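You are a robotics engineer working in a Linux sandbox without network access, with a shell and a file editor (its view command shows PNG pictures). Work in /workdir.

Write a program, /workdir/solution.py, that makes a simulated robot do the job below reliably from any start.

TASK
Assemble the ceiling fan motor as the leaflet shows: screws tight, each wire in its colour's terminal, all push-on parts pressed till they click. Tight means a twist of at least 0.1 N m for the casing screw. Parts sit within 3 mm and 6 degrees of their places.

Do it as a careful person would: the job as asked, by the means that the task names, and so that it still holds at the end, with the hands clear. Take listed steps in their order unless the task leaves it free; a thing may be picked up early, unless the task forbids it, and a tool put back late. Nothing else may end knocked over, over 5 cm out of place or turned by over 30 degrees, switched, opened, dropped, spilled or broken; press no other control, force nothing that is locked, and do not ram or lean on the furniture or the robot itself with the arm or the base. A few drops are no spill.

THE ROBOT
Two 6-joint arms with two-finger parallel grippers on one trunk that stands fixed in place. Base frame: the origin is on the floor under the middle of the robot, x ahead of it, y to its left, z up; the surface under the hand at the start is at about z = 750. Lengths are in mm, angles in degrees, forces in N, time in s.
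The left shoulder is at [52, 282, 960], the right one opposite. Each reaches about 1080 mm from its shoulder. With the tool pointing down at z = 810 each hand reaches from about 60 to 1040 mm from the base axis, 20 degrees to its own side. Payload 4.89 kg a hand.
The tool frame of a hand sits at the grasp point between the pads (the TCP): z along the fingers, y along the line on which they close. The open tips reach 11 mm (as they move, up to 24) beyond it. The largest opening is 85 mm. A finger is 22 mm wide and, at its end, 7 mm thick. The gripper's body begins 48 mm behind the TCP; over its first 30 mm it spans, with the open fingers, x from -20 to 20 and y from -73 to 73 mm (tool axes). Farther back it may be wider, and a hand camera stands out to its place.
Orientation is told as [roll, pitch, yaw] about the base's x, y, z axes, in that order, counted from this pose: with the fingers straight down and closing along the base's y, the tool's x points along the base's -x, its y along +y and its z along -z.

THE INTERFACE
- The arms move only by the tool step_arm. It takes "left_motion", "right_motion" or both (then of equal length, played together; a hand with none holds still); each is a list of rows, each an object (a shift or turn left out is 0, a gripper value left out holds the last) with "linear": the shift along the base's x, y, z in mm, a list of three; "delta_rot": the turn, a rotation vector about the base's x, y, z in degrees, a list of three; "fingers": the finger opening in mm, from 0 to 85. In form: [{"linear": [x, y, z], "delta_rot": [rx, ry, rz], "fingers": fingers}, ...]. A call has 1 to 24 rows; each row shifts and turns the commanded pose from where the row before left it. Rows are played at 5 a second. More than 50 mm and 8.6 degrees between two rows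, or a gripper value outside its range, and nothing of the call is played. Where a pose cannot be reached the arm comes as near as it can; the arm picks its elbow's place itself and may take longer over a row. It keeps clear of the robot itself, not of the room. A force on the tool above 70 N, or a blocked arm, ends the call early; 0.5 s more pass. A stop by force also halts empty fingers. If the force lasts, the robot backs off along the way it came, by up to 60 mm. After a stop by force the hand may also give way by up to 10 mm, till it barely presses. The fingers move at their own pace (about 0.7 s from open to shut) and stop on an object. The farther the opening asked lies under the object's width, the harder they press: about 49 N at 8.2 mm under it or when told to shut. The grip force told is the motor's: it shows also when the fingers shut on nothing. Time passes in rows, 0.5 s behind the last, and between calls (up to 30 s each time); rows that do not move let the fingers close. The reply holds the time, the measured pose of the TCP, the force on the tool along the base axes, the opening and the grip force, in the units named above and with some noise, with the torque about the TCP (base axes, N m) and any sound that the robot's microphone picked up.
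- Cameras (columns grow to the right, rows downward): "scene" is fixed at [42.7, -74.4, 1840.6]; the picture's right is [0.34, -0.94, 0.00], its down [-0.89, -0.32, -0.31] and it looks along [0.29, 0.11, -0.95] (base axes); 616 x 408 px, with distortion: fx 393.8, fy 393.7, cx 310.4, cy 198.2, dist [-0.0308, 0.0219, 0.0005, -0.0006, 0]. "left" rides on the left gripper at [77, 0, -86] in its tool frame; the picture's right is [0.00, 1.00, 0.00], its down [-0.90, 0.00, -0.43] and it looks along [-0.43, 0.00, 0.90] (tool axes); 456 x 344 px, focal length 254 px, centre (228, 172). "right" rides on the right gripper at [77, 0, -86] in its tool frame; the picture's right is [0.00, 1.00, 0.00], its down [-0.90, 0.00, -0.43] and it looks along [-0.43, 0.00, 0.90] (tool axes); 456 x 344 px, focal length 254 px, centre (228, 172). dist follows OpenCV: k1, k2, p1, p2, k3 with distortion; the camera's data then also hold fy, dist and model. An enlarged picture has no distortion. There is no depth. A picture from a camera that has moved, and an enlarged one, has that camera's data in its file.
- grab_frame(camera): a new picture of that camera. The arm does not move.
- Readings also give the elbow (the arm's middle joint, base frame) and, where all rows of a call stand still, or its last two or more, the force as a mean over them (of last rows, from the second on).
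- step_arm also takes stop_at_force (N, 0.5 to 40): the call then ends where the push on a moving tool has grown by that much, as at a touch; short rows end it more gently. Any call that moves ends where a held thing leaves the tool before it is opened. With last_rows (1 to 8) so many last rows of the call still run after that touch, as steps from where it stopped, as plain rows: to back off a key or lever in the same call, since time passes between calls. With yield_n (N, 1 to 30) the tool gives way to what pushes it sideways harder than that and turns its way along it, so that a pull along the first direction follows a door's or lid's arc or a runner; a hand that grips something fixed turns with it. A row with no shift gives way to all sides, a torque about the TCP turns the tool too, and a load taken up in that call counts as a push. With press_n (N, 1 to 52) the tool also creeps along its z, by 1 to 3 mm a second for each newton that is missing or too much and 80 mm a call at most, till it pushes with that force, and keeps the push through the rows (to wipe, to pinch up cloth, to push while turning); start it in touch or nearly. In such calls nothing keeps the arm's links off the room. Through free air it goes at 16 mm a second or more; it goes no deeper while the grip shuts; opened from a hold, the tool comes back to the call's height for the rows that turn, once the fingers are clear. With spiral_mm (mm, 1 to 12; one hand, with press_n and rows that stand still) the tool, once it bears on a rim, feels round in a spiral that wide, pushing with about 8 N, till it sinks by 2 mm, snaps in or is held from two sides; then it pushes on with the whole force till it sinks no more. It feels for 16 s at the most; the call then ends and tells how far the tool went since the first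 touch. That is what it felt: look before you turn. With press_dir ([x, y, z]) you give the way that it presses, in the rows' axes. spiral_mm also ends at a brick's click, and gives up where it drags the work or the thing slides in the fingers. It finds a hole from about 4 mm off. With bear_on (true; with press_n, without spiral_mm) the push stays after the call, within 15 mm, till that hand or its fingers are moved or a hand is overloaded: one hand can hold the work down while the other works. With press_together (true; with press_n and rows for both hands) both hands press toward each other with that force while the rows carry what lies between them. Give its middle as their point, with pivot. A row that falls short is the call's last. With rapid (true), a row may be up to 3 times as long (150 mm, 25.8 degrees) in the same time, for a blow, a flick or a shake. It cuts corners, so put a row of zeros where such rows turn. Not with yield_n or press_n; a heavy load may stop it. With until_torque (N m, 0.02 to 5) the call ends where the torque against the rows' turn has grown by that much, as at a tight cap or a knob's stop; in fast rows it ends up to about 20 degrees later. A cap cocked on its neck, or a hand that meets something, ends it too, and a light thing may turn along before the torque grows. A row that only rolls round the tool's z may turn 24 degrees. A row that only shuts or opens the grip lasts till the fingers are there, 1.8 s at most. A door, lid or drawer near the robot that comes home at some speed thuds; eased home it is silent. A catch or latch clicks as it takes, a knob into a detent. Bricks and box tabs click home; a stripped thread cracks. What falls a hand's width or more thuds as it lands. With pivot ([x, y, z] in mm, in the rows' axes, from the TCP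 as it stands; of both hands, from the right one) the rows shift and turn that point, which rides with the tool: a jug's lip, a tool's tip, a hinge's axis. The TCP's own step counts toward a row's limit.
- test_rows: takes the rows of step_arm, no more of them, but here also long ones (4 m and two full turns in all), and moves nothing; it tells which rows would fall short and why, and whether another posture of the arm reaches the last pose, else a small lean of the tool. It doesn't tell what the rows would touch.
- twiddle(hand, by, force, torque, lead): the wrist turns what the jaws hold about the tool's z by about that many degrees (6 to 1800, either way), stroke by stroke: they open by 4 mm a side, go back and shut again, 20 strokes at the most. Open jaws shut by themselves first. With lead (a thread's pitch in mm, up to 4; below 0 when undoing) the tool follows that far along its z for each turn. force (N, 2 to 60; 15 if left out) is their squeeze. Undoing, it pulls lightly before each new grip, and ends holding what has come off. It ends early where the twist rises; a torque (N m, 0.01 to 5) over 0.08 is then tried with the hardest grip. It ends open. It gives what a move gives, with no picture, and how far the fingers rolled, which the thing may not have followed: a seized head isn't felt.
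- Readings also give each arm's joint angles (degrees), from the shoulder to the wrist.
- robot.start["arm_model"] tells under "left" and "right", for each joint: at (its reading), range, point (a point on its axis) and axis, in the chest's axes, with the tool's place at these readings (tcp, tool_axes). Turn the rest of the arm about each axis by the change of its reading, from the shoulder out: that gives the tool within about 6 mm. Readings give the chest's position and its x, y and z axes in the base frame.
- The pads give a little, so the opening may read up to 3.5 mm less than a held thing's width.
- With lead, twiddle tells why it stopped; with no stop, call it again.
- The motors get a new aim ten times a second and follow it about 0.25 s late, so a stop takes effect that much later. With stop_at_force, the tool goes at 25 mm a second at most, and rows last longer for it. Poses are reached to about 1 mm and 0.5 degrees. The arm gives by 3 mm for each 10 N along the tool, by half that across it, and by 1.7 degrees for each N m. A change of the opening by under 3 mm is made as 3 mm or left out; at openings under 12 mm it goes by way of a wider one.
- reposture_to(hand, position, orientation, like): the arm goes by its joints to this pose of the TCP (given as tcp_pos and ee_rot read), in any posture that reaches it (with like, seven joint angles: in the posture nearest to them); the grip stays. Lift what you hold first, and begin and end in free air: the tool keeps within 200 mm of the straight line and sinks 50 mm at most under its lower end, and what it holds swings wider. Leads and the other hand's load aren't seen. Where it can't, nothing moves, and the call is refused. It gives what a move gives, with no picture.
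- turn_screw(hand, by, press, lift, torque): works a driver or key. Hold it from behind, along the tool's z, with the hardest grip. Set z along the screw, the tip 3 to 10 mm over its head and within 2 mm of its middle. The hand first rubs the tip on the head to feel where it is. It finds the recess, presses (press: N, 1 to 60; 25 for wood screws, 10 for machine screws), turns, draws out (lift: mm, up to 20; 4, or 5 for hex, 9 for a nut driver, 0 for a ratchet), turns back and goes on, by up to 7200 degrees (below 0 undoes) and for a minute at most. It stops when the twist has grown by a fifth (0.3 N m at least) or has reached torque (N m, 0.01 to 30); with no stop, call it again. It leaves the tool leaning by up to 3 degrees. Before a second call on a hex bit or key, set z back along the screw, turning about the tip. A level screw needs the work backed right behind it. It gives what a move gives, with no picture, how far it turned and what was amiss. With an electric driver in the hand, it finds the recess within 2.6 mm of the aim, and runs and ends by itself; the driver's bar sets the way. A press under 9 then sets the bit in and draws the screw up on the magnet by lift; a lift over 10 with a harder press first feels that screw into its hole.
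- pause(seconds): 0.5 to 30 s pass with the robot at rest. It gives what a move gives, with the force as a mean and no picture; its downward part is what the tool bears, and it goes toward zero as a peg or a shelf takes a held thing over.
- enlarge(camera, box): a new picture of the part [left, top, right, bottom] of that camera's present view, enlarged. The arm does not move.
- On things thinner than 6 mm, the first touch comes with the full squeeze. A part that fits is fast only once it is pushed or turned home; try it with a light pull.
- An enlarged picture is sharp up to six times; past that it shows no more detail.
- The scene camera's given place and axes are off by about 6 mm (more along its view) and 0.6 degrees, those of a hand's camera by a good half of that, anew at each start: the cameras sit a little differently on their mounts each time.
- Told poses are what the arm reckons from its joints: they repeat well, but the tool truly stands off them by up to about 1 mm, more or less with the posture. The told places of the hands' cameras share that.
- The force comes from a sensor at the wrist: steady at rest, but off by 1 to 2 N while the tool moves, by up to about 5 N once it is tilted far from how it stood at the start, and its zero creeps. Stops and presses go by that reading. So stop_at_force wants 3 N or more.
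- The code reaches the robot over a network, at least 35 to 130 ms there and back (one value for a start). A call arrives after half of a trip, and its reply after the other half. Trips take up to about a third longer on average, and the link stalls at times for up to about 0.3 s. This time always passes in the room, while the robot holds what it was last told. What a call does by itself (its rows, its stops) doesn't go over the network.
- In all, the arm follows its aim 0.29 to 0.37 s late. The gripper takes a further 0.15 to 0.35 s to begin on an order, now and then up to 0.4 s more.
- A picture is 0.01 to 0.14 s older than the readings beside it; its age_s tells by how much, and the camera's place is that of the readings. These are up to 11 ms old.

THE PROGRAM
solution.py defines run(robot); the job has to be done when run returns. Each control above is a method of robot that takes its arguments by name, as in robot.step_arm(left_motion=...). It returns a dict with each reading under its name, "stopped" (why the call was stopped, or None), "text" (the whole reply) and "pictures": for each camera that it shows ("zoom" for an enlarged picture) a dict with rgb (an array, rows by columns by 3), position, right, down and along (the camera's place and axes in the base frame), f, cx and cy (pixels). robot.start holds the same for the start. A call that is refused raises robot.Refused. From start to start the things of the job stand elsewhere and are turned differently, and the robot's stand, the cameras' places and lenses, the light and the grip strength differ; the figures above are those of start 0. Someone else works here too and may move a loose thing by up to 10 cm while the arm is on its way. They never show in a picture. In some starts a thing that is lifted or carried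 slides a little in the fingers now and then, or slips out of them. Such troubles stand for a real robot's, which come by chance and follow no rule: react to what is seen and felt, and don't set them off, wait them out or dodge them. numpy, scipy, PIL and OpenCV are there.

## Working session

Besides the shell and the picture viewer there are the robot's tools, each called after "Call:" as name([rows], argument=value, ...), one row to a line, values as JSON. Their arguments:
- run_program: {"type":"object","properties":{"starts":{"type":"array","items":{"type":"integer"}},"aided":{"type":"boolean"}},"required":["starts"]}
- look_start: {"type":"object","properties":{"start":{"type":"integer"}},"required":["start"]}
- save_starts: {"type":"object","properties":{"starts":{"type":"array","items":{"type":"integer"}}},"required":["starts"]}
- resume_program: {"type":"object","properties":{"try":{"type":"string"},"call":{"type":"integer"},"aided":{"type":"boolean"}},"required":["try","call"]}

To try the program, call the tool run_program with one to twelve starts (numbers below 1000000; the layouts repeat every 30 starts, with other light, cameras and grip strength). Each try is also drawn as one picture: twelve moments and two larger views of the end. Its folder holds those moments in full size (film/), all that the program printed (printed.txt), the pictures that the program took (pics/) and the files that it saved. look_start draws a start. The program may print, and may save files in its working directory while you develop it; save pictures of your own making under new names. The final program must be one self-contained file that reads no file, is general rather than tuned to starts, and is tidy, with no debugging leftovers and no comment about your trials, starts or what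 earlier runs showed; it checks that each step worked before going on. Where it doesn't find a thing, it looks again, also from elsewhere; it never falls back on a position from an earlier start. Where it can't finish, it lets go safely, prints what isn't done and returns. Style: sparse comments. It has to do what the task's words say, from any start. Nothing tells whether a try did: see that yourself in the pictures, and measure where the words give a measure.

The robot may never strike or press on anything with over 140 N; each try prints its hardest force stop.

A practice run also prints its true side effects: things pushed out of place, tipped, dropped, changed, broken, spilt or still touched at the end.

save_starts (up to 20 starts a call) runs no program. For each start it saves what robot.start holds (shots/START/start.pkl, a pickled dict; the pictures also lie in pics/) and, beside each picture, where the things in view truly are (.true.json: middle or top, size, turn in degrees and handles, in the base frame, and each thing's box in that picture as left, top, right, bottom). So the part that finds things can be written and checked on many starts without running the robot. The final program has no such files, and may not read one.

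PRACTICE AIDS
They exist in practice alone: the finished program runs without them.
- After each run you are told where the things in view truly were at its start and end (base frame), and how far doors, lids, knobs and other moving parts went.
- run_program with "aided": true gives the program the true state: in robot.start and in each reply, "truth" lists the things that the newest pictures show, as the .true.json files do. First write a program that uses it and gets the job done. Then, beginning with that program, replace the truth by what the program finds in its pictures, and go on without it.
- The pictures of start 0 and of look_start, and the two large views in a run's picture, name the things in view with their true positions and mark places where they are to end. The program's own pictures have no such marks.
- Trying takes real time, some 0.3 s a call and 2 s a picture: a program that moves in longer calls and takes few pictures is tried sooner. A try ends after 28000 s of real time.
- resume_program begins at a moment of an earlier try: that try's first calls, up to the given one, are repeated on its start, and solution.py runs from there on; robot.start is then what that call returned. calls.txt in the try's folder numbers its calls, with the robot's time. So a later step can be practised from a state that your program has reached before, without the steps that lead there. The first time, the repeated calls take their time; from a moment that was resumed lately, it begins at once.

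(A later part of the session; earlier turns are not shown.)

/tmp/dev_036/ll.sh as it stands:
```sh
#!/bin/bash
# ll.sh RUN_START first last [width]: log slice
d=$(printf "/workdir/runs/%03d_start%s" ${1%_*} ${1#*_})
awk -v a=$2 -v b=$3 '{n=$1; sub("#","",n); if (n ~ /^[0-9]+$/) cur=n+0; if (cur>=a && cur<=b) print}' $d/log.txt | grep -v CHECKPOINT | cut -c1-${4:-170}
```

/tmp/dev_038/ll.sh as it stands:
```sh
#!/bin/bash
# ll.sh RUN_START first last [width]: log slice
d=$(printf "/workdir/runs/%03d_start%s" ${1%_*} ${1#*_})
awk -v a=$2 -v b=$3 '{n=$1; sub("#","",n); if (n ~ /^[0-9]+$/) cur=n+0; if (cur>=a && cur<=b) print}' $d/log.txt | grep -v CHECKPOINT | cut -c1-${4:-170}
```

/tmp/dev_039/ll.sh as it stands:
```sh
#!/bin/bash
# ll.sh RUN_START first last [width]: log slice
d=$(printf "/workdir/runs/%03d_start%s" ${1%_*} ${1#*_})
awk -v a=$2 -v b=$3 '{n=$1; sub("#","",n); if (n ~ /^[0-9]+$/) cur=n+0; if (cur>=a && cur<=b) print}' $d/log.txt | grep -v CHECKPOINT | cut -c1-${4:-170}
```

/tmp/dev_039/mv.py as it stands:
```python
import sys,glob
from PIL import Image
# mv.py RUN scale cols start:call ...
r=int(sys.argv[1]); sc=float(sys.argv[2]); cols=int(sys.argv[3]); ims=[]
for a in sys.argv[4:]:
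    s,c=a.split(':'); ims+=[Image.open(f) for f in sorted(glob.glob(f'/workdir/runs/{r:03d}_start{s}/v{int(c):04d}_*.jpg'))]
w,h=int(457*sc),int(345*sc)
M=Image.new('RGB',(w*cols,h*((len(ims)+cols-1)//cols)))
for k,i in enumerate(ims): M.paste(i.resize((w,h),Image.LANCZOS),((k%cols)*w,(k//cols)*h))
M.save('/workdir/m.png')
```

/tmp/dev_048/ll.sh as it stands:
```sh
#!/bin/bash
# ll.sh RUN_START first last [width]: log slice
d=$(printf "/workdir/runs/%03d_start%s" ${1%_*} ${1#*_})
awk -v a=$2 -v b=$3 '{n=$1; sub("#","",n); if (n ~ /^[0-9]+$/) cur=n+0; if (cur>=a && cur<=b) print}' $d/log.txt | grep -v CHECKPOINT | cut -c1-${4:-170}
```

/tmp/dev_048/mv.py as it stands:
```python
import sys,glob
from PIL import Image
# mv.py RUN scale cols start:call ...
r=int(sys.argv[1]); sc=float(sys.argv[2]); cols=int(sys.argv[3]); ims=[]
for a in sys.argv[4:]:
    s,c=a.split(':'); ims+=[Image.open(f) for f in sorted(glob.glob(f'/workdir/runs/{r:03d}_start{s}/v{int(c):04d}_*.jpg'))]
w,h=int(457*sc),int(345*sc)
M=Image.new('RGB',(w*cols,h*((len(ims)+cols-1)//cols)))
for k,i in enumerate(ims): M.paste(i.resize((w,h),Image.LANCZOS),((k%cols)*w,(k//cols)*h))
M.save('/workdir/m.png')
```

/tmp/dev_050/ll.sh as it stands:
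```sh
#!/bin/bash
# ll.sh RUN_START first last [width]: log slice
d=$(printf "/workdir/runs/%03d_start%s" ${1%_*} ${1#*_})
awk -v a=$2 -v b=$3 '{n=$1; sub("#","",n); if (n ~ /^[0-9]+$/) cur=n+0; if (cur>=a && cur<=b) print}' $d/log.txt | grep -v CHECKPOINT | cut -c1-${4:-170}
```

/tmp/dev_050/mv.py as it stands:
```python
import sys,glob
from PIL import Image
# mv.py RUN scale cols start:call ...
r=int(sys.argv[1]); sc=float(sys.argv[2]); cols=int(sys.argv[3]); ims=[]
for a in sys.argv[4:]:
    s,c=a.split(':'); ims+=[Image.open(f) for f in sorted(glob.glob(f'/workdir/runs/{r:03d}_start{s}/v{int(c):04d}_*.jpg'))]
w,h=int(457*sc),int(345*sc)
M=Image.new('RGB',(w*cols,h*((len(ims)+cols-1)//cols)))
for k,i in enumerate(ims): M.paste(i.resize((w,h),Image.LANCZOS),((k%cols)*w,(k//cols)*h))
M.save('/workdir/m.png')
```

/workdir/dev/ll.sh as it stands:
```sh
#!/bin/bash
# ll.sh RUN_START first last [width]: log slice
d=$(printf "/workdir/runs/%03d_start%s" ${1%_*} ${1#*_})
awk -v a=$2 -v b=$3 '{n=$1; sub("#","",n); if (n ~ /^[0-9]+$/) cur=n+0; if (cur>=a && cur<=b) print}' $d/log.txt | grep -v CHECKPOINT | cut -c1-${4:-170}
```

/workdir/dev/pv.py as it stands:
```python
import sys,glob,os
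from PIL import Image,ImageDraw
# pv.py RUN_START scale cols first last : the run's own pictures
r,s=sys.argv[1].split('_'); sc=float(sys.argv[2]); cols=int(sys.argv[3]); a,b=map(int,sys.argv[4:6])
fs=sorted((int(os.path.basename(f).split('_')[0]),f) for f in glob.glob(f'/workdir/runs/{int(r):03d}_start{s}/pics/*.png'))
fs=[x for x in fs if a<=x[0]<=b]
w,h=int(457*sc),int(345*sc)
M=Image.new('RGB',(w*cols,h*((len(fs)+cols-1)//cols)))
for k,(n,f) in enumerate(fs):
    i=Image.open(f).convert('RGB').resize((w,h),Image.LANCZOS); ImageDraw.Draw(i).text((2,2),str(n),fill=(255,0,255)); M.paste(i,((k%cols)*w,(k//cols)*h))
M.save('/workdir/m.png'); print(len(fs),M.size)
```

```bash
cd /workdir && dev/ll.sh 54_231 455 585 165 | grep -v "truth casing screw \[\(651\|52\)" | grep -v " test " | head -150
```

```text
  457 L10  p[430.7,360.2,1440.6] r[-0.2,0.1,-0.1] F[-1.3,-0.8,-0.1] op84.8 g0 
  458 R13  f=85 p[752.8,-210.1,1040.4] r[-0.1,14.0,-0.1] F[-0.4,0.4,0.6] op85.1 g0 
  462 R5  f=85 p[612.9,-210.5,1040.0] r[0.0,14.0,-0.1] F[0.0,0.8,0.4] op85.1 g0 
  466 R5  f=85 p[473.0,-210.1,1040.5] r[0.0,13.9,-0.1] F[0.3,-0.1,0.9] op85.1 g0 
#469 t752 spot screw (([196.0,240.0] 0.32) ([177.0,-170.0] 0.31))
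  470 R10  p[429.9,-360.2,1438.8] r[0.0,0.1,0.2] F[1.4,-0.1,0.1] op85.1 g0 
  472 L24  f=85 p[826.3,249.9,1044.3] r[0.0,-0.2,-0.1] F[-0.7,0.1,-0.4] op84.8 g0 
  473 L2  p[826.4,250.1,1044.0] r[-0.1,-0.2,-0.1] F[-0.6,0.0,-0.4] op84.8 g0 
  475 L10  f=85 p[762.6,249.7,886.0] r[-0.1,-0.2,-0.1] F[-1.1,-0.3,0.1] op84.8 g0 
#476 t770 inspect screw left <759.3,249.8,761.6 t87.3 b91 y92.4> 0.37
   truth casing screw [351,103,754] z[746,762] tilt 79 yaw 169
  477 L7  f=85 p[688.1,249.5,1041.0] r[0.1,14.0,-0.1] F[-0.7,-1.0,-0.9] op84.8 g0 
#480 t774 spot screw (([192.0,22.0] 0.36) ([190.0,238.0] 0.34) ([196.0,160.0] 0.29) ([191.0,64.0] 0.28) ([193.0,89.0] 0.27))
  482 L13  f=85 p[823.0,31.0,1043.3] r[0.2,0.2,0.0] F[-1.4,0.3,0.0] op84.8 g0 
  484 L12  f=85 p[758.0,32.2,874.3] r[-0.3,-0.2,0.0] F[-0.6,-0.1,-0.4] op84.8 g0 
#485 t785 inspect screw left <766.8,30.1,767.9 t90.7 b86 y86.3> 0.57
   truth casing screw [351,103,754] z[746,762] tilt 79 yaw 169
#486 t785 pick screw left <767.7,29.7,787.3 t152.0 b-0 y-0.0> 20.65 32.65 541.89
  487 L1  p[757.9,32.4,886.3] r[-0.3,-0.2,0.0] F[-1.7,-0.6,-0.5] op84.8 g0 
  488 L5  f=33 p[761.0,29.9,903.8] r[-0.1,-27.6,0.0] F[-1.8,1.4,0.5] op33.3 g0 
  489 L21 stop_at_force=5.0 p[761.1,29.7,827.2] r[-0.1,-28.0,0.0] F[-1.8,1.9,1.6] op33.3 g0 TOUCH
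  490 L1  p[753.6,29.4,840.2] r[-0.1,-28.0,0.0] F[-1.3,2.2,1.2] op33.3 g0 
#490 t800 TROUBLE Trouble('a finger met something beside the screw')
  492 L2  p[753.7,29.3,892.8] r[-0.1,-28.0,0.0] F[-1.8,1.6,0.9] op33.3 g0 
  493 L11  f=85 p[579.2,-99.4,881.7] r[0.5,-0.3,-29.9] F[-1.0,-0.1,-0.5] op85.1 g0 
  495 L5  f=85 p[523.1,-66.2,875.4] r[-0.1,0.1,-29.9] F[-0.8,-0.2,0.1] op85.1 g0 
#496 t807 measure screw hole <520.4,-65.5,792.5 t0.0 b0 y0.1> <520.0,-65.6,793.7 t1.7 b128 y0.1> 0.78
  498 L1  p[522.8,-66.8,915.1] r[-0.1,0.0,-29.9] F[-0.4,0.1,-0.3] op85.1 g0 
  499 L15  f=85 p[825.6,27.6,1043.3] r[-0.3,0.0,-0.8] F[-1.2,0.0,-0.5] op85.1 g0 left hand out of reach, approached as far as the arm can: row 13 (row 13: joint 3 at
  500 L10  f=85 p[829.0,30.0,1042.8] r[-0.3,-0.3,-0.4] F[-1.7,-0.8,-0.4] op85.1 g0 left hand out of reach, approached as far as the arm can: row 6 (row 6: joint 3 at
#500 t813 TROUBLE Trouble('the left arm fell short')
  502 L15  f=85 p[579.2,-99.9,881.5] r[0.3,-0.2,-29.9] F[-0.5,0.3,-0.5] op85.1 g0 
  504 L5  f=85 p[522.5,-66.8,875.0] r[0.0,0.2,-29.9] F[-0.5,-0.3,-0.1] op85.1 g0 
#505 t819 measure screw hole <520.4,-65.5,792.5 t0.0 b0 y0.1> <520.3,-65.7,792.8 t1.2 b145 y0.1> 0.65
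  507 L1  p[523.0,-67.2,915.8] r[0.0,0.1,-29.9] F[-1.2,-0.5,-0.2] op85.1 g0 
  508 L20  f=85 p[822.2,247.2,1043.3] r[-0.3,0.1,-0.2] F[-0.6,-0.6,-0.1] op85.1 g0 
  510 L12  f=85 p[757.9,246.6,870.0] r[0.2,0.2,0.3] F[-0.7,-0.2,-0.2] op85.1 g0 
#511 t828 inspect screw left <759.4,249.5,761.8 t88.9 b91 y90.2> 0.44
   truth casing screw [351,103,754] z[746,762] tilt 79 yaw 169
  512 L8  f=85 p[687.2,247.1,1041.4] r[-0.3,13.7,-0.2] F[-0.8,-1.2,-0.6] op85.1 g0 
#515 t832 spot screw (([192.0,22.0] 0.35) ([190.0,237.0] 0.34) ([196.0,160.0] 0.30) ([188.0,256.0] 0.30) ([190.0,-89.0] 0.29))
  517 L13  f=85 p[823.1,31.5,1043.2] r[0.3,0.0,-0.2] F[-1.2,-0.5,-0.1] op85.1 g0 
  519 L12  f=85 p[758.3,31.6,874.3] r[-0.2,0.1,-0.1] F[-0.6,-0.2,0.4] op85.1 g0 
#520 t842 inspect screw left <769.3,32.0,779.6 t89.4 b-92 y-91.5> 0.52
   truth casing screw [351,103,754] z[746,762] tilt 79 yaw 169
  522 L1  p[758.3,31.5,896.7] r[-0.2,0.1,-0.1] F[-1.4,-0.2,-0.5] op85.1 g0 
  523 L11  f=85 p[822.6,246.2,1043.6] r[-0.2,-0.1,0.3] F[-1.4,-0.2,0.0] op85.1 g0 
  525 L11  f=85 p[757.2,246.0,870.7] r[0.3,0.0,-0.2] F[-1.2,-0.2,0.3] op85.1 g0 
#526 t852 inspect screw left <759.2,249.7,761.9 t86.1 b92 y92.2> 0.36
   truth casing screw [351,103,754] z[746,762] tilt 79 yaw 169
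  527 L17  p[429.0,360.1,1439.3] r[-0.2,-0.2,0.2] F[-1.2,-0.3,-0.4] op85.1 g0 
  529 R24  f=85 p[792.4,-167.6,1011.6] r[0.0,0.1,0.2] F[0.1,0.9,0.2] op85.1 g0 
  530 R3  p[807.5,-159.7,1011.3] r[0.0,0.0,0.2] F[-0.2,0.0,0.0] op85.1 g0 
  532 R11  f=85 p[743.2,-160.8,834.8] r[0.0,-0.1,-0.3] F[0.2,0.2,1.4] op85.1 g0 
#533 t868 inspect screw right <753.1,-155.7,762.3 t88.4 b-93 y-93.7> 0.32
   truth casing screw [351,103,754] z[746,762] tilt 79 yaw 169
  534 R19  p[430.3,-359.8,1440.7] r[0.0,0.0,-0.3] F[0.6,0.4,0.2] op85.1 g0 
  536 L24  f=85 p[811.4,177.6,1042.7] r[0.0,0.1,-0.2] F[-0.4,0.4,0.4] op85.1 g0 
  537 L3  p[827.0,170.3,1043.3] r[0.0,0.1,-0.2] F[-0.9,0.0,-0.2] op85.1 g0 
  539 L12  f=85 p[761.9,169.2,884.9] r[0.0,0.1,-0.2] F[-0.8,0.2,-0.1] op85.1 g0 
#540 t887 inspect screw left <760.8,170.2,778.2 t90.5 b174 y171.5> 0.46
   truth casing screw [351,103,754] z[746,762] tilt 79 yaw 169
  542 L1  p[762.4,169.5,923.7] r[0.0,0.1,-0.2] F[-1.3,0.2,-0.5] op85.1 g0 
  543 L10  f=85 p[818.9,265.7,1042.2] r[-0.1,0.0,0.2] F[-1.2,-0.2,-0.5] op85.1 g0 
  545 L12  f=85 p[753.6,266.1,862.5] r[-0.1,-0.1,0.2] F[-1.0,0.6,-0.1] op85.1 g0 
#546 t896 inspect screw left <759.5,245.5,763.0 t89.2 b90 y91.1> 0.38
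   truth casing screw [351,103,754] z[746,762] tilt 79 yaw 169
  547 L17  p[429.0,359.1,1440.3] r[-0.2,-0.3,-0.3] F[-0.6,-0.2,-0.2] op85.1 g0 
  549 R24  f=85 p[790.3,-100.2,1043.9] r[0.0,0.0,0.1] F[0.1,-0.1,0.5] op85.1 g0 
  550 R4  p[819.4,-78.7,1043.9] r[0.0,-0.1,0.1] F[0.6,0.2,0.2] op85.1 g0 
  552 R11  f=85 p[756.6,-80.4,868.8] r[0.0,0.1,0.1] F[0.4,0.1,0.2] op85.1 g0 
#553 t914 inspect screw right <757.5,-98.6,750.9 t73.0 b-32 y-31.1> 0.42
   truth casing screw [351,103,754] z[746,762] tilt 79 yaw 169
  554 R18  p[429.1,-359.6,1440.3] r[0.0,0.0,0.1] F[0.6,0.4,0.2] op85.1 g0 
  556 L24  f=85 p[811.6,177.1,1043.7] r[0.0,0.2,0.2] F[-1.6,0.1,0.1] op85.1 g0 
  557 L3  p[827.1,169.9,1043.6] r[0.0,0.1,0.2] F[-0.8,0.7,-0.8] op85.1 g0 
  559 L11  f=85 p[762.5,169.4,885.4] r[0.0,0.1,0.2] F[-1.2,0.3,0.3] op85.1 g0 
#560 t931 inspect screw left <760.6,170.3,778.7 t89.9 b172 y164.8> 0.47
   truth casing screw [351,103,754] z[746,762] tilt 79 yaw 169
  562 L1  p[763.0,169.8,927.8] r[0.0,0.1,0.2] F[-1.7,0.8,-0.5] op85.1 g0 
  563 L9  f=85 p[821.8,71.5,1044.2] r[0.0,-0.2,-0.3] F[-1.3,0.3,-0.4] op85.1 g0 
  565 L11  f=85 p[758.0,72.0,872.6] r[0.0,-0.1,0.2] F[-1.2,0.7,-0.6] op85.1 g0 
#566 t940 inspect screw left <762.5,82.1,757.4 t27.5 b-170 y-172.4> 0.40
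   truth casing screw [351,103,754] z[746,762] tilt 79 yaw 169
  568 L2  p[758.1,72.1,933.0] r[0.0,-0.1,0.2] F[-1.1,0.5,-0.4] op85.1 g0 
  569 L8  f=85 p[821.5,73.6,1043.4] r[-0.1,0.2,-0.3] F[-0.9,0.5,-0.5] op85.1 g0 
  571 L12  f=85 p[756.7,72.9,870.7] r[0.0,-0.1,0.2] F[-1.6,0.6,-0.4] op85.1 g0 
#572 t949 inspect screw left <750.2,72.3,783.2 t82.0 b-10 y-9.6> 0.39
   truth casing screw [351,103,754] z[746,762] tilt 79 yaw 169
  574 L2  p[756.4,73.0,932.7] r[0.0,-0.2,0.2] F[-0.3,0.5,-1.1] op85.1 g0 
  575 L8  f=85 p[824.8,99.2,1043.7] r[0.0,-0.1,0.2] F[-0.8,0.1,-0.5] op85.1 g0 
  577 L11  f=85 p[759.1,97.5,877.7] r[0.0,0.1,-0.3] F[-0.6,0.4,-0.4] op85.1 g0 
#578 t958 inspect screw left <770.3,117.9,727.9 t77.2 b12 y12.7> 0.39
   truth casing screw [351,103,754] z[746,762] tilt 79 yaw 169
  579 L18  p[430.3,360.6,1440.2] r[0.1,0.0,0.2] F[-1.2,-0.3,-0.3] op85.1 g0 
  581 R24  f=85 p[776.9,-43.3,1042.4] r[-0.1,0.2,0.1] F[0.4,0.6,0.7] op85.1 g0 
  582 R5  p[815.8,-7.5,1042.5] r[0.1,-0.1,0.2] F[0.3,0.6,-0.1] op85.1 g0 right hand out of reach, approached as far as the arm can: row 3 (row 3: joint 3 at its end 
  583 R9  f=85 p[817.8,-6.0,1042.2] r[0.3,-0.5,-0.3] F[-0.2,0.5,-0.3] op85.1 g0 
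#583 t974 TROUBLE Trouble('the right arm fell short')
  585 R14  f=85 p[580.7,-98.7,880.8] r[-0.3,0.4,-29.6] F[0.3,-0.2,0.1] op85.1 g0 
```

```bash
cd /workdir && grep -E "spot screw |inspect screw" runs/054_start231/log.txt | cut -c1-190 | awk 'NR<=12 || /spot/'; ls runs/054_start231/pics | grep png | head -40 | tr '\n' ' '; python3 dev/pv.py 54_231 1.4 2 33 34
```

```text
#62 t66 spot screw (([-128.0,103.0] 0.55) ([-220.0,14.0] 0.46) ([-220.0,30.0] 0.43) ([195.0,230.0] 0.32) ([186.0,-172.0] 0.32))
#280 t418 inspect screw left <433.1,121.8,766.0 t80.2 b-66 y-61.5> 0.86
#328 t509 inspect screw left <349.6,30.3,753.7 t79.7 b142 y140.0> 0.87
#353 t547 inspect screw left <604.3,210.7,766.0 t81.0 b108 y105.7> 0.79
#375 t581 inspect screw left <592.7,202.2,780.0 t33.2 b-175 y-173.1> 0.02
#375 t581 inspect screw left <592.7,202.2,780.0 t33.2 b-175 y-173.1> 0.02
#379 t613 spot screw (([40.0,168.0] 0.45))
#384 t621 inspect screw left <604.3,176.9,766.1 t79.9 b-156 y-149.0> 0.84
#430 t699 inspect screw left <350.5,25.3,743.6 t82.4 b-0 y-1.5> 0.24
#436 t711 inspect screw left <759.2,245.5,762.6 t88.1 b93 y91.9> 0.35
#443 t728 inspect screw right <752.7,-155.6,762.5 t89.4 b-92 y-91.9> 0.40
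#469 t752 spot screw (([196.0,240.0] 0.32) ([177.0,-170.0] 0.31))
#480 t774 spot screw (([192.0,22.0] 0.36) ([190.0,238.0] 0.34) ([196.0,160.0] 0.29) ([191.0,64.0] 0.28) ([193.0,89.0] 0.27))
#515 t832 spot screw (([192.0,22.0] 0.35) ([190.0,237.0] 0.34) ([196.0,160.0] 0.30) ([188.0,256.0] 0.30) ([190.0,-89.0] 0.29))
#614 t1002 spot screw (([185.0,-173.0] 0.34) ([200.0,231.0] 0.33))
#623 t1018 spot screw (([194.0,159.0] 0.51) ([196.0,2.0] 0.35) ([184.0,-167.0] 0.32) ([192.0,-99.0] 0.32) ([179.0,33.0] 0.31))
#649 t1090 spot screw (([191.0,22.0] 0.38) ([191.0,236.0] 0.36) ([190.0,63.0] 0.31) ([194.0,160.0] 0.28) ([194.0,1.0] 0.27))
#741 t1230 spot screw (([185.0,-174.0] 0.36) ([192.0,236.0] 0.31) ([-205.0,428.0] 0.22))
#750 t1245 spot screw (([194.0,159.0] 0.51) ([185.0,-166.0] 0.35) ([196.0,2.0] 0.34) ([193.0,-99.0] 0.31) ([179.0,33.0] 0.31))
#835 t1418 spot screw (([185.0,-174.0] 0.38) ([190.0,240.0] 0.33))
#844 t1433 spot screw (([194.0,159.0] 0.49) ([197.0,3.0] 0.34) ([184.0,-167.0] 0.32) ([192.0,-100.0] 0.32) ([179.0,26.0] 0.30))
#871 t1477 spot screw (([192.0,22.0] 0.35) ([191.0,237.0] 0.32) ([191.0,63.0] 0.30) ([195.0,254.0] 0.27) ([194.0,160.0] 0.27))
#959 t1617 spot screw (([191.0,236.0] 0.33) ([190.0,-172.0] 0.32) ([-26.0,442.0] 0.20))
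#970 t1639 spot screw (([190.0,235.0] 0.36) ([192.0,22.0] 0.36) ([191.0,63.0] 0.32) ([188.0,255.0] 0.30) ([195.0,1.0] 0.29))
000_left.png 000_right.png 000_scene.png 004_left.png 006_zoom.png 008_zoom.png 011_zoom.png 015_zoom.png 017_zoom.png 020_zoom.png 022_zoom.png 025_left.png 026_zoom.png 027_zoom.png 029_left.png 030_zoom.png 031_zoom.png 033_left.png 034_zoom.png 035_zoom.png 039_zoom.png 042_zoom.png 044_zoom.png 048_zoom.png 050_zoom.png 053_zoom.png 055_zoom.png 058_right.png 059_zoom.png 060_zoom.png 062_right.png 063_zoom.png 064_zoom.png 066_right.png 067_zoom.png 068_zoom.png 071_zoom.png 073_zoom.png 077_zoom.png 079_zoom.png 2 (1278, 482)
```

View /workdir/m.png

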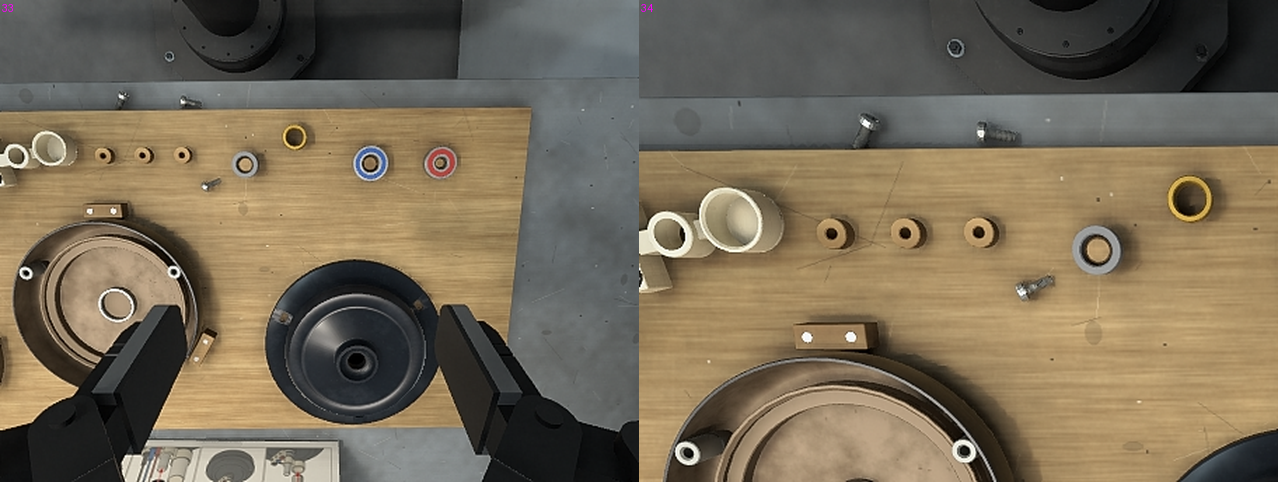

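```bash
cd /workdir && grep -E "#62 " runs/054_start231/log.txt | cut -c1-150; grep -h "#62 .*spot \(black\|rubber\)" runs/054_start*/log.txt | cut -c9-100
```

```text
#62 t66 casing <563.4,9.7,773.5 t0.4 b-16 y-0.0> 0.75 [563.9,10.1,772.9] [-0.1,0.0,0.2]
#62 t66 spot blue bearing (([-149.0,276.0] 0.97))
#62 t66 spot red bearing (([-150.0,348.0] 0.94) ([51.0,-415.0] 0.43))
#62 t66 spot terminal holder (([-159.0,-76.0] 0.68) ([-145.0,-133.0] 0.38))
#62 t66 spot upper casing (([53.0,264.0] 0.75))
#62 t66 spot stator (([-111.0,-206.0] 0.44))
#62 t66 spot screwdriver (([-33.0,-403.0] 0.58) ([70.0,-421.0] 0.38))
#62 t66 spot rotor (([61.0,-215.0] 0.98) ([194.0,328.0] 0.23))
#62 t66 spot stop collar (([-150.0,149.0] 0.96) ([201.0,-238.0] 0.90))
#62 t66 spot capacitor (([-195.0,-319.0] 0.75) ([187.0,-235.0] 0.49))
#62 t66 spot rubber cap (([200.0,-237.0] 0.90) ([-185.0,205.0] 0.43))
#62 t66 spot spacer (([-176.0,200.0] 0.95) ([-162.0,46.0] 0.49))
#62 t66 spot red wire (([11.0,-332.0] 0.47))
#62 t66 spot blue wire (([-78.0,-331.0] 0.62))
#62 t66 spot black wire (([-206.0,92.0] 0.60) ([-207.0,14.0] 0.57))
#62 t66 spot screw (([-128.0,103.0] 0.55) ([-220.0,14.0] 0.46) ([-220.0,30.0] 0.43) ([195.0,230.0] 0.32) ([186.0,-172.0] 0.32))
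#62 t66 STEP 1 red bearing
spot rubber cap (([136.0,-344.0] 0.93) ([-99.0,-265.0] 0.45))
spot black wire (([-206.0,-59.0] 0.54) ([-35.0,-330.0] 0.53))
spot rubber cap (([-28.0,191.0] 0.60) ([179.0,-265.0] 0.56))
spot black wire (([-35.0,-331.0] 0.60) ([-206.0,74.0] 0.50))
spot rubber cap (([200.0,-237.0] 0.90) ([-185.0,205.0] 0.43))
spot black wire (([-206.0,92.0] 0.60) ([-207.0,14.0] 0.57))
spot rubber cap (([149.0,-373.0] 0.93) ([182.0,232.0] 0.49))
spot black wire (([-34.0,-330.0] 0.58) ([-206.0,65.0] 0.57))
spot rubber cap (([-106.0,35.0] 0.58) ([-169.0,455.0] 0.45))
spot black wire (([-93.0,36.0] 0.57) ([-36.0,-331.0] 0.53))
spot rubber cap (([132.0,-378.0] 0.91) ([-149.0,159.0] 0.46))
spot black wire (([-208.0,26.0] 0.51) ([-35.0,-330.0] 0.50))
spot rubber cap (([108.0,-386.0] 0.90) ([-87.0,-324.0] 0.42))
spot black wire (([-36.0,-330.0] 0.64) ([-206.0,3.0] 0.61))
spot rubber cap (([204.0,-330.0] 0.87) ([-15.0,-243.0] 0.57))
spot black wire (([-207.0,-39.0] 0.56) ([-36.0,-331.0] 0.56))
spot rubber cap (([160.0,-374.0] 0.88) ([-100.0,-265.0] 0.42))
spot black wire (([-206.0,36.0] 0.54) ([-35.0,-331.0] 0.46))
spot rubber cap (([114.0,-375.0] 0.93) ([-207.0,-41.0] 0.45))
spot black wire (([-206.0,-15.0] 0.66) ([-34.0,-332.0] 0.59))
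spot rubber cap (([135.0,-327.0] 0.93) ([-210.0,341.0] 0.45))
spot black wire (([-33.0,-331.0] 0.54) ([-186.0,-331.0] 0.51))
spot rubber cap (([116.0,-374.0] 0.92) ([-209.0,380.0] 0.37))
spot black wire (([-34.0,-332.0] 0.60) ([-231.0,-160.0] 0.50))
```

```bash
cd /workdir && dev/ll.sh 54_239 195 330 175 | grep -v "truth casing screw" | grep -v " test " | awk '/STEP 5/{p=1} p' | grep -vE "^  [0-9]+ [LR][0-9]+  (f=85 )?p" | head -90
```

```text
#195 t295 STEP 5 upper casing
#201 t301 measure casing rim <462.3,-40.0,772.9 t0.0 b11 y0.0> 0.74
#207 t307 measure shaft <462.1,-39.8,888.8 t0.0 b0 y0.0> <462.2,-39.8,887.9 t0.9 b8 y0.0> 0.79
   truth wound stator [463,-40,829] z[768,889] tilt 0 yaw 75
#213 t318 inspect upper casing left <493.9,202.4,765.4 t0.1 b106 y65.0> 0.82
   truth upper fan casing [495,202,784] z[762,805] tilt 0 yaw 95
#214 t318 pick upper casing left <493.9,202.5,818.8 t180.0 b0 y180.0> 43.50 57.50 0.00
  215 L6  f=58 p[493.8,202.7,836.4] r[0.3,0.0,0.0] F[-1.0,0.3,1.1] op57.2 g0 
  217 L9 stop_at_force=4 p[494.5,202.8,819.1] r[0.2,-0.1,0.0] F[-0.6,0.2,0.5] op57.2 g0 
  218 L1  f=0 p[494.2,202.6,819.1] r[0.1,-0.1,-0.1] F[-1.1,0.8,0.7] op42.8 g48 
#223 t333 in hand upper casing <0.5,-0.3,53.7 t179.8 b114 y-67.3> <0.6,-0.1,54.8 t179.4 b-167 y90.2> 0.69
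   truth upper fan casing [462,-40,921] z[899,943] tilt 0 yaw 159
  226 L24 stop_at_force=8 p[461.9,-39.2,909.9] r[0.1,-0.8,55.3] F[-0.4,0.1,-3.3] op41.6 g43 
  227 L24 stop_at_force=8 p[462.1,-39.0,862.1] r[0.0,-0.3,55.3] F[-0.6,-0.2,-3.2] op41.6 g44 
  228 L9 stop_at_force=8 p[462.6,-38.8,847.5] r[-0.1,-0.3,55.3] F[-0.5,0.2,-1.0] op41.6 g43 TOUCH
#228 t350 insert -0.89 [462.0,-39.6,848.4]
#228 t350 let go -0.89 0
  229 L1  f=50 p[462.6,-38.8,847.4] r[-0.1,-0.3,55.3] F[-0.7,0.1,0.7] op50.4 g0 
#235 t357 measure upper casing <462.2,-39.8,793.5 t0.0 b0 y0.0> <462.0,-39.1,792.4 t0.1 b-105 y1.3> 0.69
   truth upper fan casing [463,-40,811] z[789,832] tilt 0 yaw 160
#235 t357 STEP 6 blue bearing
#240 t362 measure shaft <462.2,-39.8,888.8 t0.0 b0 y0.0> <462.4,-40.0,888.6 t0.5 b-168 y0.0> 0.90
   truth wound stator [463,-40,829] z[768,889] tilt 0 yaw 75
#245 t367 inspect blue bearing left <313.1,234.9,780.2 t0.5 b-15 y-0.0> 0.93
   truth blue-sealed bearing [314,235,775] z[770,781] tilt 0 yaw -90
#246 t367 pick blue bearing left <313.3,234.9,798.3 t180.0 b0 y180.0> 35 49 0.00
  247 L2  f=49 p[313.0,235.6,812.7] r[-0.3,0.1,-0.1] F[-0.7,0.0,0.4] op49.2 g0 
  250 L7 stop_at_force=4 p[313.3,234.9,798.3] r[0.1,-0.2,-0.1] F[-0.9,-0.2,0.8] op49.2 g0 
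  251 L1  f=0 p[313.3,234.8,798.5] r[0.2,-0.3,-0.1] F[-1.0,0.2,0.9] op34.8 g48 
#256 t383 in hand blue bearing <0.3,0.1,18.3 t179.2 b176 y-8.1> <0.2,0.0,18.7 t179.2 b167 y-25.3> 0.96
   truth blue-sealed bearing [463,-41,904] z[898,910] tilt 1 yaw -90
  259 L24 stop_at_force=8 p[462.3,-39.5,878.4] r[0.5,-1.0,-0.2] F[-0.8,-0.8,0.1] op34.8 g48 
  260 L12 stop_at_force=8 p[462.1,-39.6,855.4] r[0.4,-1.0,-0.2] F[-1.4,0.6,3.1] op34.8 g48 
#260 t394 insert 0.11 [462.3,-40.1,855.3]
#260 t394 let go 0.11 0
  261 L1  f=43 p[461.9,-39.8,854.5] r[0.4,-1.0,-0.2] F[-0.7,-0.4,1.2] op43.6 g0 
  263 L1  f=22 p[462.1,-39.6,878.6] r[0.1,-0.2,-0.2] F[-0.7,0.2,-0.2] op21.6 g0 
  264 L11 stop_at_force=5.0 p[462.4,-40.2,861.5] r[0.0,0.0,-0.2] F[-0.5,0.1,1.3] op21.6 g0 TOUCH
  265 L4 press_n=15 p[462.6,-40.4,861.3] r[0.1,-0.1,-0.2] F[-3.2,2.6,14.5] op21.6 g1 
  266 L4 press_n=28 p[462.7,-40.4,861.1] r[-0.1,-0.1,-0.3] F[-6.8,2.6,28.0] op22.0 g2 
  267 L4 press_n=40 p[462.4,-40.4,860.3] r[0.2,-0.1,-0.2] F[-9.0,3.9,39.1] op22.4 g5 heard: snap
  268 L4 press_n=2 p[462.5,-40.0,860.5] r[0.0,0.0,-0.2] F[-1.0,0.3,3.2] op21.6 g0 
#268 t406 thumb 1 -0.24
#269 t407 STEP 7 screw
#275 t414 measure screw hole <549.3,-40.0,792.0 t0.0 b0 y0.0> <548.5,-35.0,792.4 t0.1 b-110 y0.0> 0.59
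#281 t422 inspect screw left <338.3,68.2,764.0 t79.6 b132 y128.5> 0.83
#282 t422 pick screw left <345.2,60.5,787.1 t180.0 b0 y131.8> 5.70 17.70 7.13
  283 L8  f=18 p[344.9,60.3,803.0] r[0.0,0.3,-48.1] F[-0.5,-0.1,0.7] op18.0 g0 
  285 L11 stop_at_force=4 p[345.5,60.2,786.1] r[0.1,-0.2,-48.1] F[-0.7,0.2,1.1] op18.0 g0 TOUCH
  287 L1  f=0 p[345.2,60.1,787.1] r[0.2,-0.2,-48.6] F[-0.9,0.5,0.3] op4.4 g46 
#291 t444 in hand screw <10.7,0.1,23.0 t100.6 b-0 y176.5> <9.7,-0.1,22.4 t100.4 b-0 y176.6> 0.86
#291 t444 handover <504.0,168.2,896.3 t45.2 b-90 y-92.6> <500.2,147.5,916.8 t134.8 b90 y-179.1>
  292 R16  f=23 p[499.9,134.3,931.9] r[45.1,0.5,0.3] F[-0.5,0.9,0.3] op22.8 g0 
  295 R10 stop_at_force=5.0 p[500.3,147.7,917.2] r[45.0,0.1,0.2] F[-1.0,1.0,-0.1] op22.8 g0 
  296 R1  f=0 p[500.2,147.9,917.7] r[45.2,0.1,0.2] F[-1.7,4.7,1.2] op10.8 g49 
  298 L1  f=16 p[503.8,186.8,907.7] r[-0.4,34.3,89.9] F[-1.4,2.4,1.2] op16.0 g0 
#303 t468 in hand screw <-4.4,-1.9,28.7 t179.9 b-94 y78.9> <-4.3,0.1,28.1 t179.4 b-109 y48.7> 0.85
  305 R22 stop_at_force=8 p[553.5,-36.3,834.3] r[-0.7,-0.2,165.0] F[-0.4,0.6,1.5] op10.8 g49 TOUCH
#305 t474 insert 9.30 [552.7,-36.3,824.1]
  306 R3 press_n=12 spiral_mm=4 p[553.1,-34.9,834.4] r[-0.4,-0.1,164.8] F[-1.6,-2.0,7.2] op10.8 g49 the right tool went since the first touch: [-0.2, 1.3, -0.1]
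  307 R4 press_n=2 p[553.1,-34.8,834.4] r[-0.5,0.0,164.9] F[-0.4,-0.1,2.7] op10.8 g48 
#307 t493 spiral 9.39
#308 t494 TROUBLE Miss('the screw does not go in')
#316 t510 measure screw hole <549.3,-40.0,792.0 t0.0 b0 y0.0> <553.9,-41.9,785.2 t0.5 b-85 y0.0> 0.53
#316 t510 TROUBLE Miss('the screw hole is not where it should be')
#322 t514 measure screw hole <549.3,-40.0,792.0 t0.0 b0 y0.0> <546.4,-44.8,774.3 t0.2 b29 y0.0> 0.57
#322 t514 TROUBLE Miss('the screw hole is not where it should be')
  325 R14 stop_at_force=5.0 p[498.8,-260.2,800.0] r[-0.1,0.0,0.2] F[-0.1,0.8,1.2] op10.8 g48 TOUCH
  327 R1  f=19 p[499.4,-260.4,801.3] r[0.1,0.3,-0.2] F[0.0,0.5,-0.1] op19.2 g0 
```

```bash
cd /workdir && python3 dev/mv.py 54 1.0 3 239:223 239:235 239:275 237:$(grep -m1 "in hand upper" runs/054_start237/log.txt | cut -d' ' -f1 | tr -d '#'); dev/ll.sh 54_239 218 225; grep -h -A1 "in hand upper casing\|measure upper casing" runs/05[4]_start*/log.txt runs/048*/log.txt | grep -v "^--" | sed 's/<[^>]*> </</' | cut -c1-100 | head -48
```

```text
  218 L1  f=0 p[494.2,202.6,819.1] r[0.1,-0.1,-0.1] F[-1.1,0.8,0.7] op42.8 g48 
  219 L1  p[494.3,202.6,819.1] r[0.1,-0.1,-0.1] F[-0.5,0.2,1.0] op42.8 g49 
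  220 L5  p[494.5,202.4,844.6] r[0.2,-0.1,0.0] F[-0.5,0.0,-4.1] op42.8 g48 
  222 L13  p[461.2,-39.8,957.8] r[0.1,-0.3,55.0] F[-0.6,0.3,-3.9] op41.6 g44 
#223 t333 in hand upper casing <0.5,-0.3,53.7 t179.8 b114 y-67.3> <0.6,-0.1,54.8 t179.4 b-167 y90.2> 0.69
   truth upper fan casing [462,-40,921] z[899,943] tilt 0 yaw 159
  224 L2  p[462.4,-39.9,957.6] r[-0.4,-0.4,54.9] F[-0.6,-0.1,-3.9] op41.6 g44 
  225 L2  p[462.2,-39.2,958.0] r[0.1,-0.8,55.3] F[-0.5,0.0,-4.0] op41.6 g43 
#258 t422 in hand upper casing <-0.1,-0.7,53.3 t179.6 b37 y95.9> 0.72
   truth upper fan casing [566,10,921] z[899,944] tilt 0 yaw 150
#268 t445 measure upper casing <565.8,10.2,794.2 t0.2 b168 y0.1> 0.68
   truth upper fan casing [566,10,811] z[789,832] tilt 0 yaw 150
#424 t697 in hand upper casing <-0.6,-0.2,53.5 t179.5 b93 y-94.5> 0.73
   truth upper fan casing [565,10,923] z[901,945] tilt 0 yaw 30
#436 t721 measure upper casing <563.5,9.6,794.0 t0.2 b168 y-0.1> 0.71
   truth upper fan casing [565,10,811] z[789,832] tilt 0 yaw 30
#224 t332 in hand upper casing <-0.3,-0.3,53.5 t179.5 b65 y135.8> 0.79
   truth upper fan casing [564,10,922] z[899,944] tilt 0 yaw -90
#236 t356 measure upper casing <564.5,9.7,793.4 t0.3 b178 y0.2> 0.74
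   truth upper fan casing [565,10,811] z[789,832] tilt 0 yaw -90
#224 t338 in hand upper casing <-0.6,0.0,53.9 t179.9 b156 y-21.7> 0.71
   truth upper fan casing [515,59,923] z[900,945] tilt 0 yaw -90
#236 t361 measure upper casing <515.0,59.3,794.1 t0.1 b178 y0.0> 0.71
   truth upper fan casing [515,59,811] z[789,832] tilt 0 yaw -90
#277 t427 in hand upper casing <-0.8,-0.3,53.8 t179.9 b68 y-158.3> 0.75
   truth upper fan casing [414,10,922] z[900,945] tilt 0 yaw 150
#289 t451 measure upper casing <413.0,11.3,793.8 t0.2 b-173 y0.3> 0.71
   truth upper fan casing [414,11,811] z[789,832] tilt 0 yaw 150
#222 t349 in hand upper casing <0.1,0.1,53.0 t179.7 b-180 y60.4> 0.70
   truth upper fan casing [566,11,922] z[900,945] tilt 0 yaw 150
#234 t374 measure upper casing <563.2,10.1,792.7 t0.2 b100 y-0.0> 0.67
   truth upper fan casing [564,10,811] z[789,832] tilt 0 yaw 150
#249 t351 in hand upper casing <0.2,0.2,54.3 t179.4 b144 y41.2> 0.75
   truth upper fan casing [463,109,922] z[900,944] tilt 0 yaw -90
#261 t374 measure upper casing <464.0,108.9,793.2 t0.2 b153 y-0.2> 0.73
   truth upper fan casing [465,109,811] z[789,832] tilt 0 yaw -90
#225 t355 in hand upper casing <0.2,-0.2,53.6 t179.9 b157 y-21.1> 0.69
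   truth upper fan casing [515,-40,923] z[901,945] tilt 0 yaw -90
#236 t379 measure upper casing <513.8,-39.4,793.3 t0.1 b158 y-0.1> 0.75
   truth upper fan casing [514,-39,811] z[789,832] tilt 0 yaw -90
#239 t354 in hand upper casing <-0.5,0.1,52.5 t179.2 b-71 y-116.9> 0.69
   truth upper fan casing [464,10,921] z[899,944] tilt 0 yaw -90
#251 t379 measure upper casing <463.8,11.0,793.4 t0.1 b168 y0.1> 0.74
   truth upper fan casing [464,11,811] z[789,832] tilt 0 yaw -90
#235 t351 in hand upper casing <-0.3,0.2,53.2 t179.9 b110 y-114.2> 0.65
   truth upper fan casing [413,-41,924] z[902,946] tilt 0 yaw -90
#246 t374 measure upper casing <413.3,-39.8,792.7 t0.1 b-151 y0.1> 0.62
   truth upper fan casing [414,-40,811] z[789,832] tilt 0 yaw -90
#223 t333 in hand upper casing <0.6,-0.1,54.8 t179.4 b-167 y90.2> 0.69
   truth upper fan casing [462,-40,921] z[899,943] tilt 0 yaw 159
#235 t357 measure upper casing <462.0,-39.1,792.4 t0.1 b-105 y1.3> 0.69
   truth upper fan casing [463,-40,811] z[789,832] tilt 0 yaw 160
#232 t370 in hand upper casing <-0.7,-0.7,53.0 t179.7 b5 y34.5> 0.70
   truth upper fan casing [414,-40,923] z[900,946] tilt 0 yaw -90
#244 t395 measure upper casing <414.2,-39.6,793.2 t0.3 b170 y-0.2> 0.73
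   truth upper fan casing [414,-39,811] z[789,832] tilt 0 yaw -90
```

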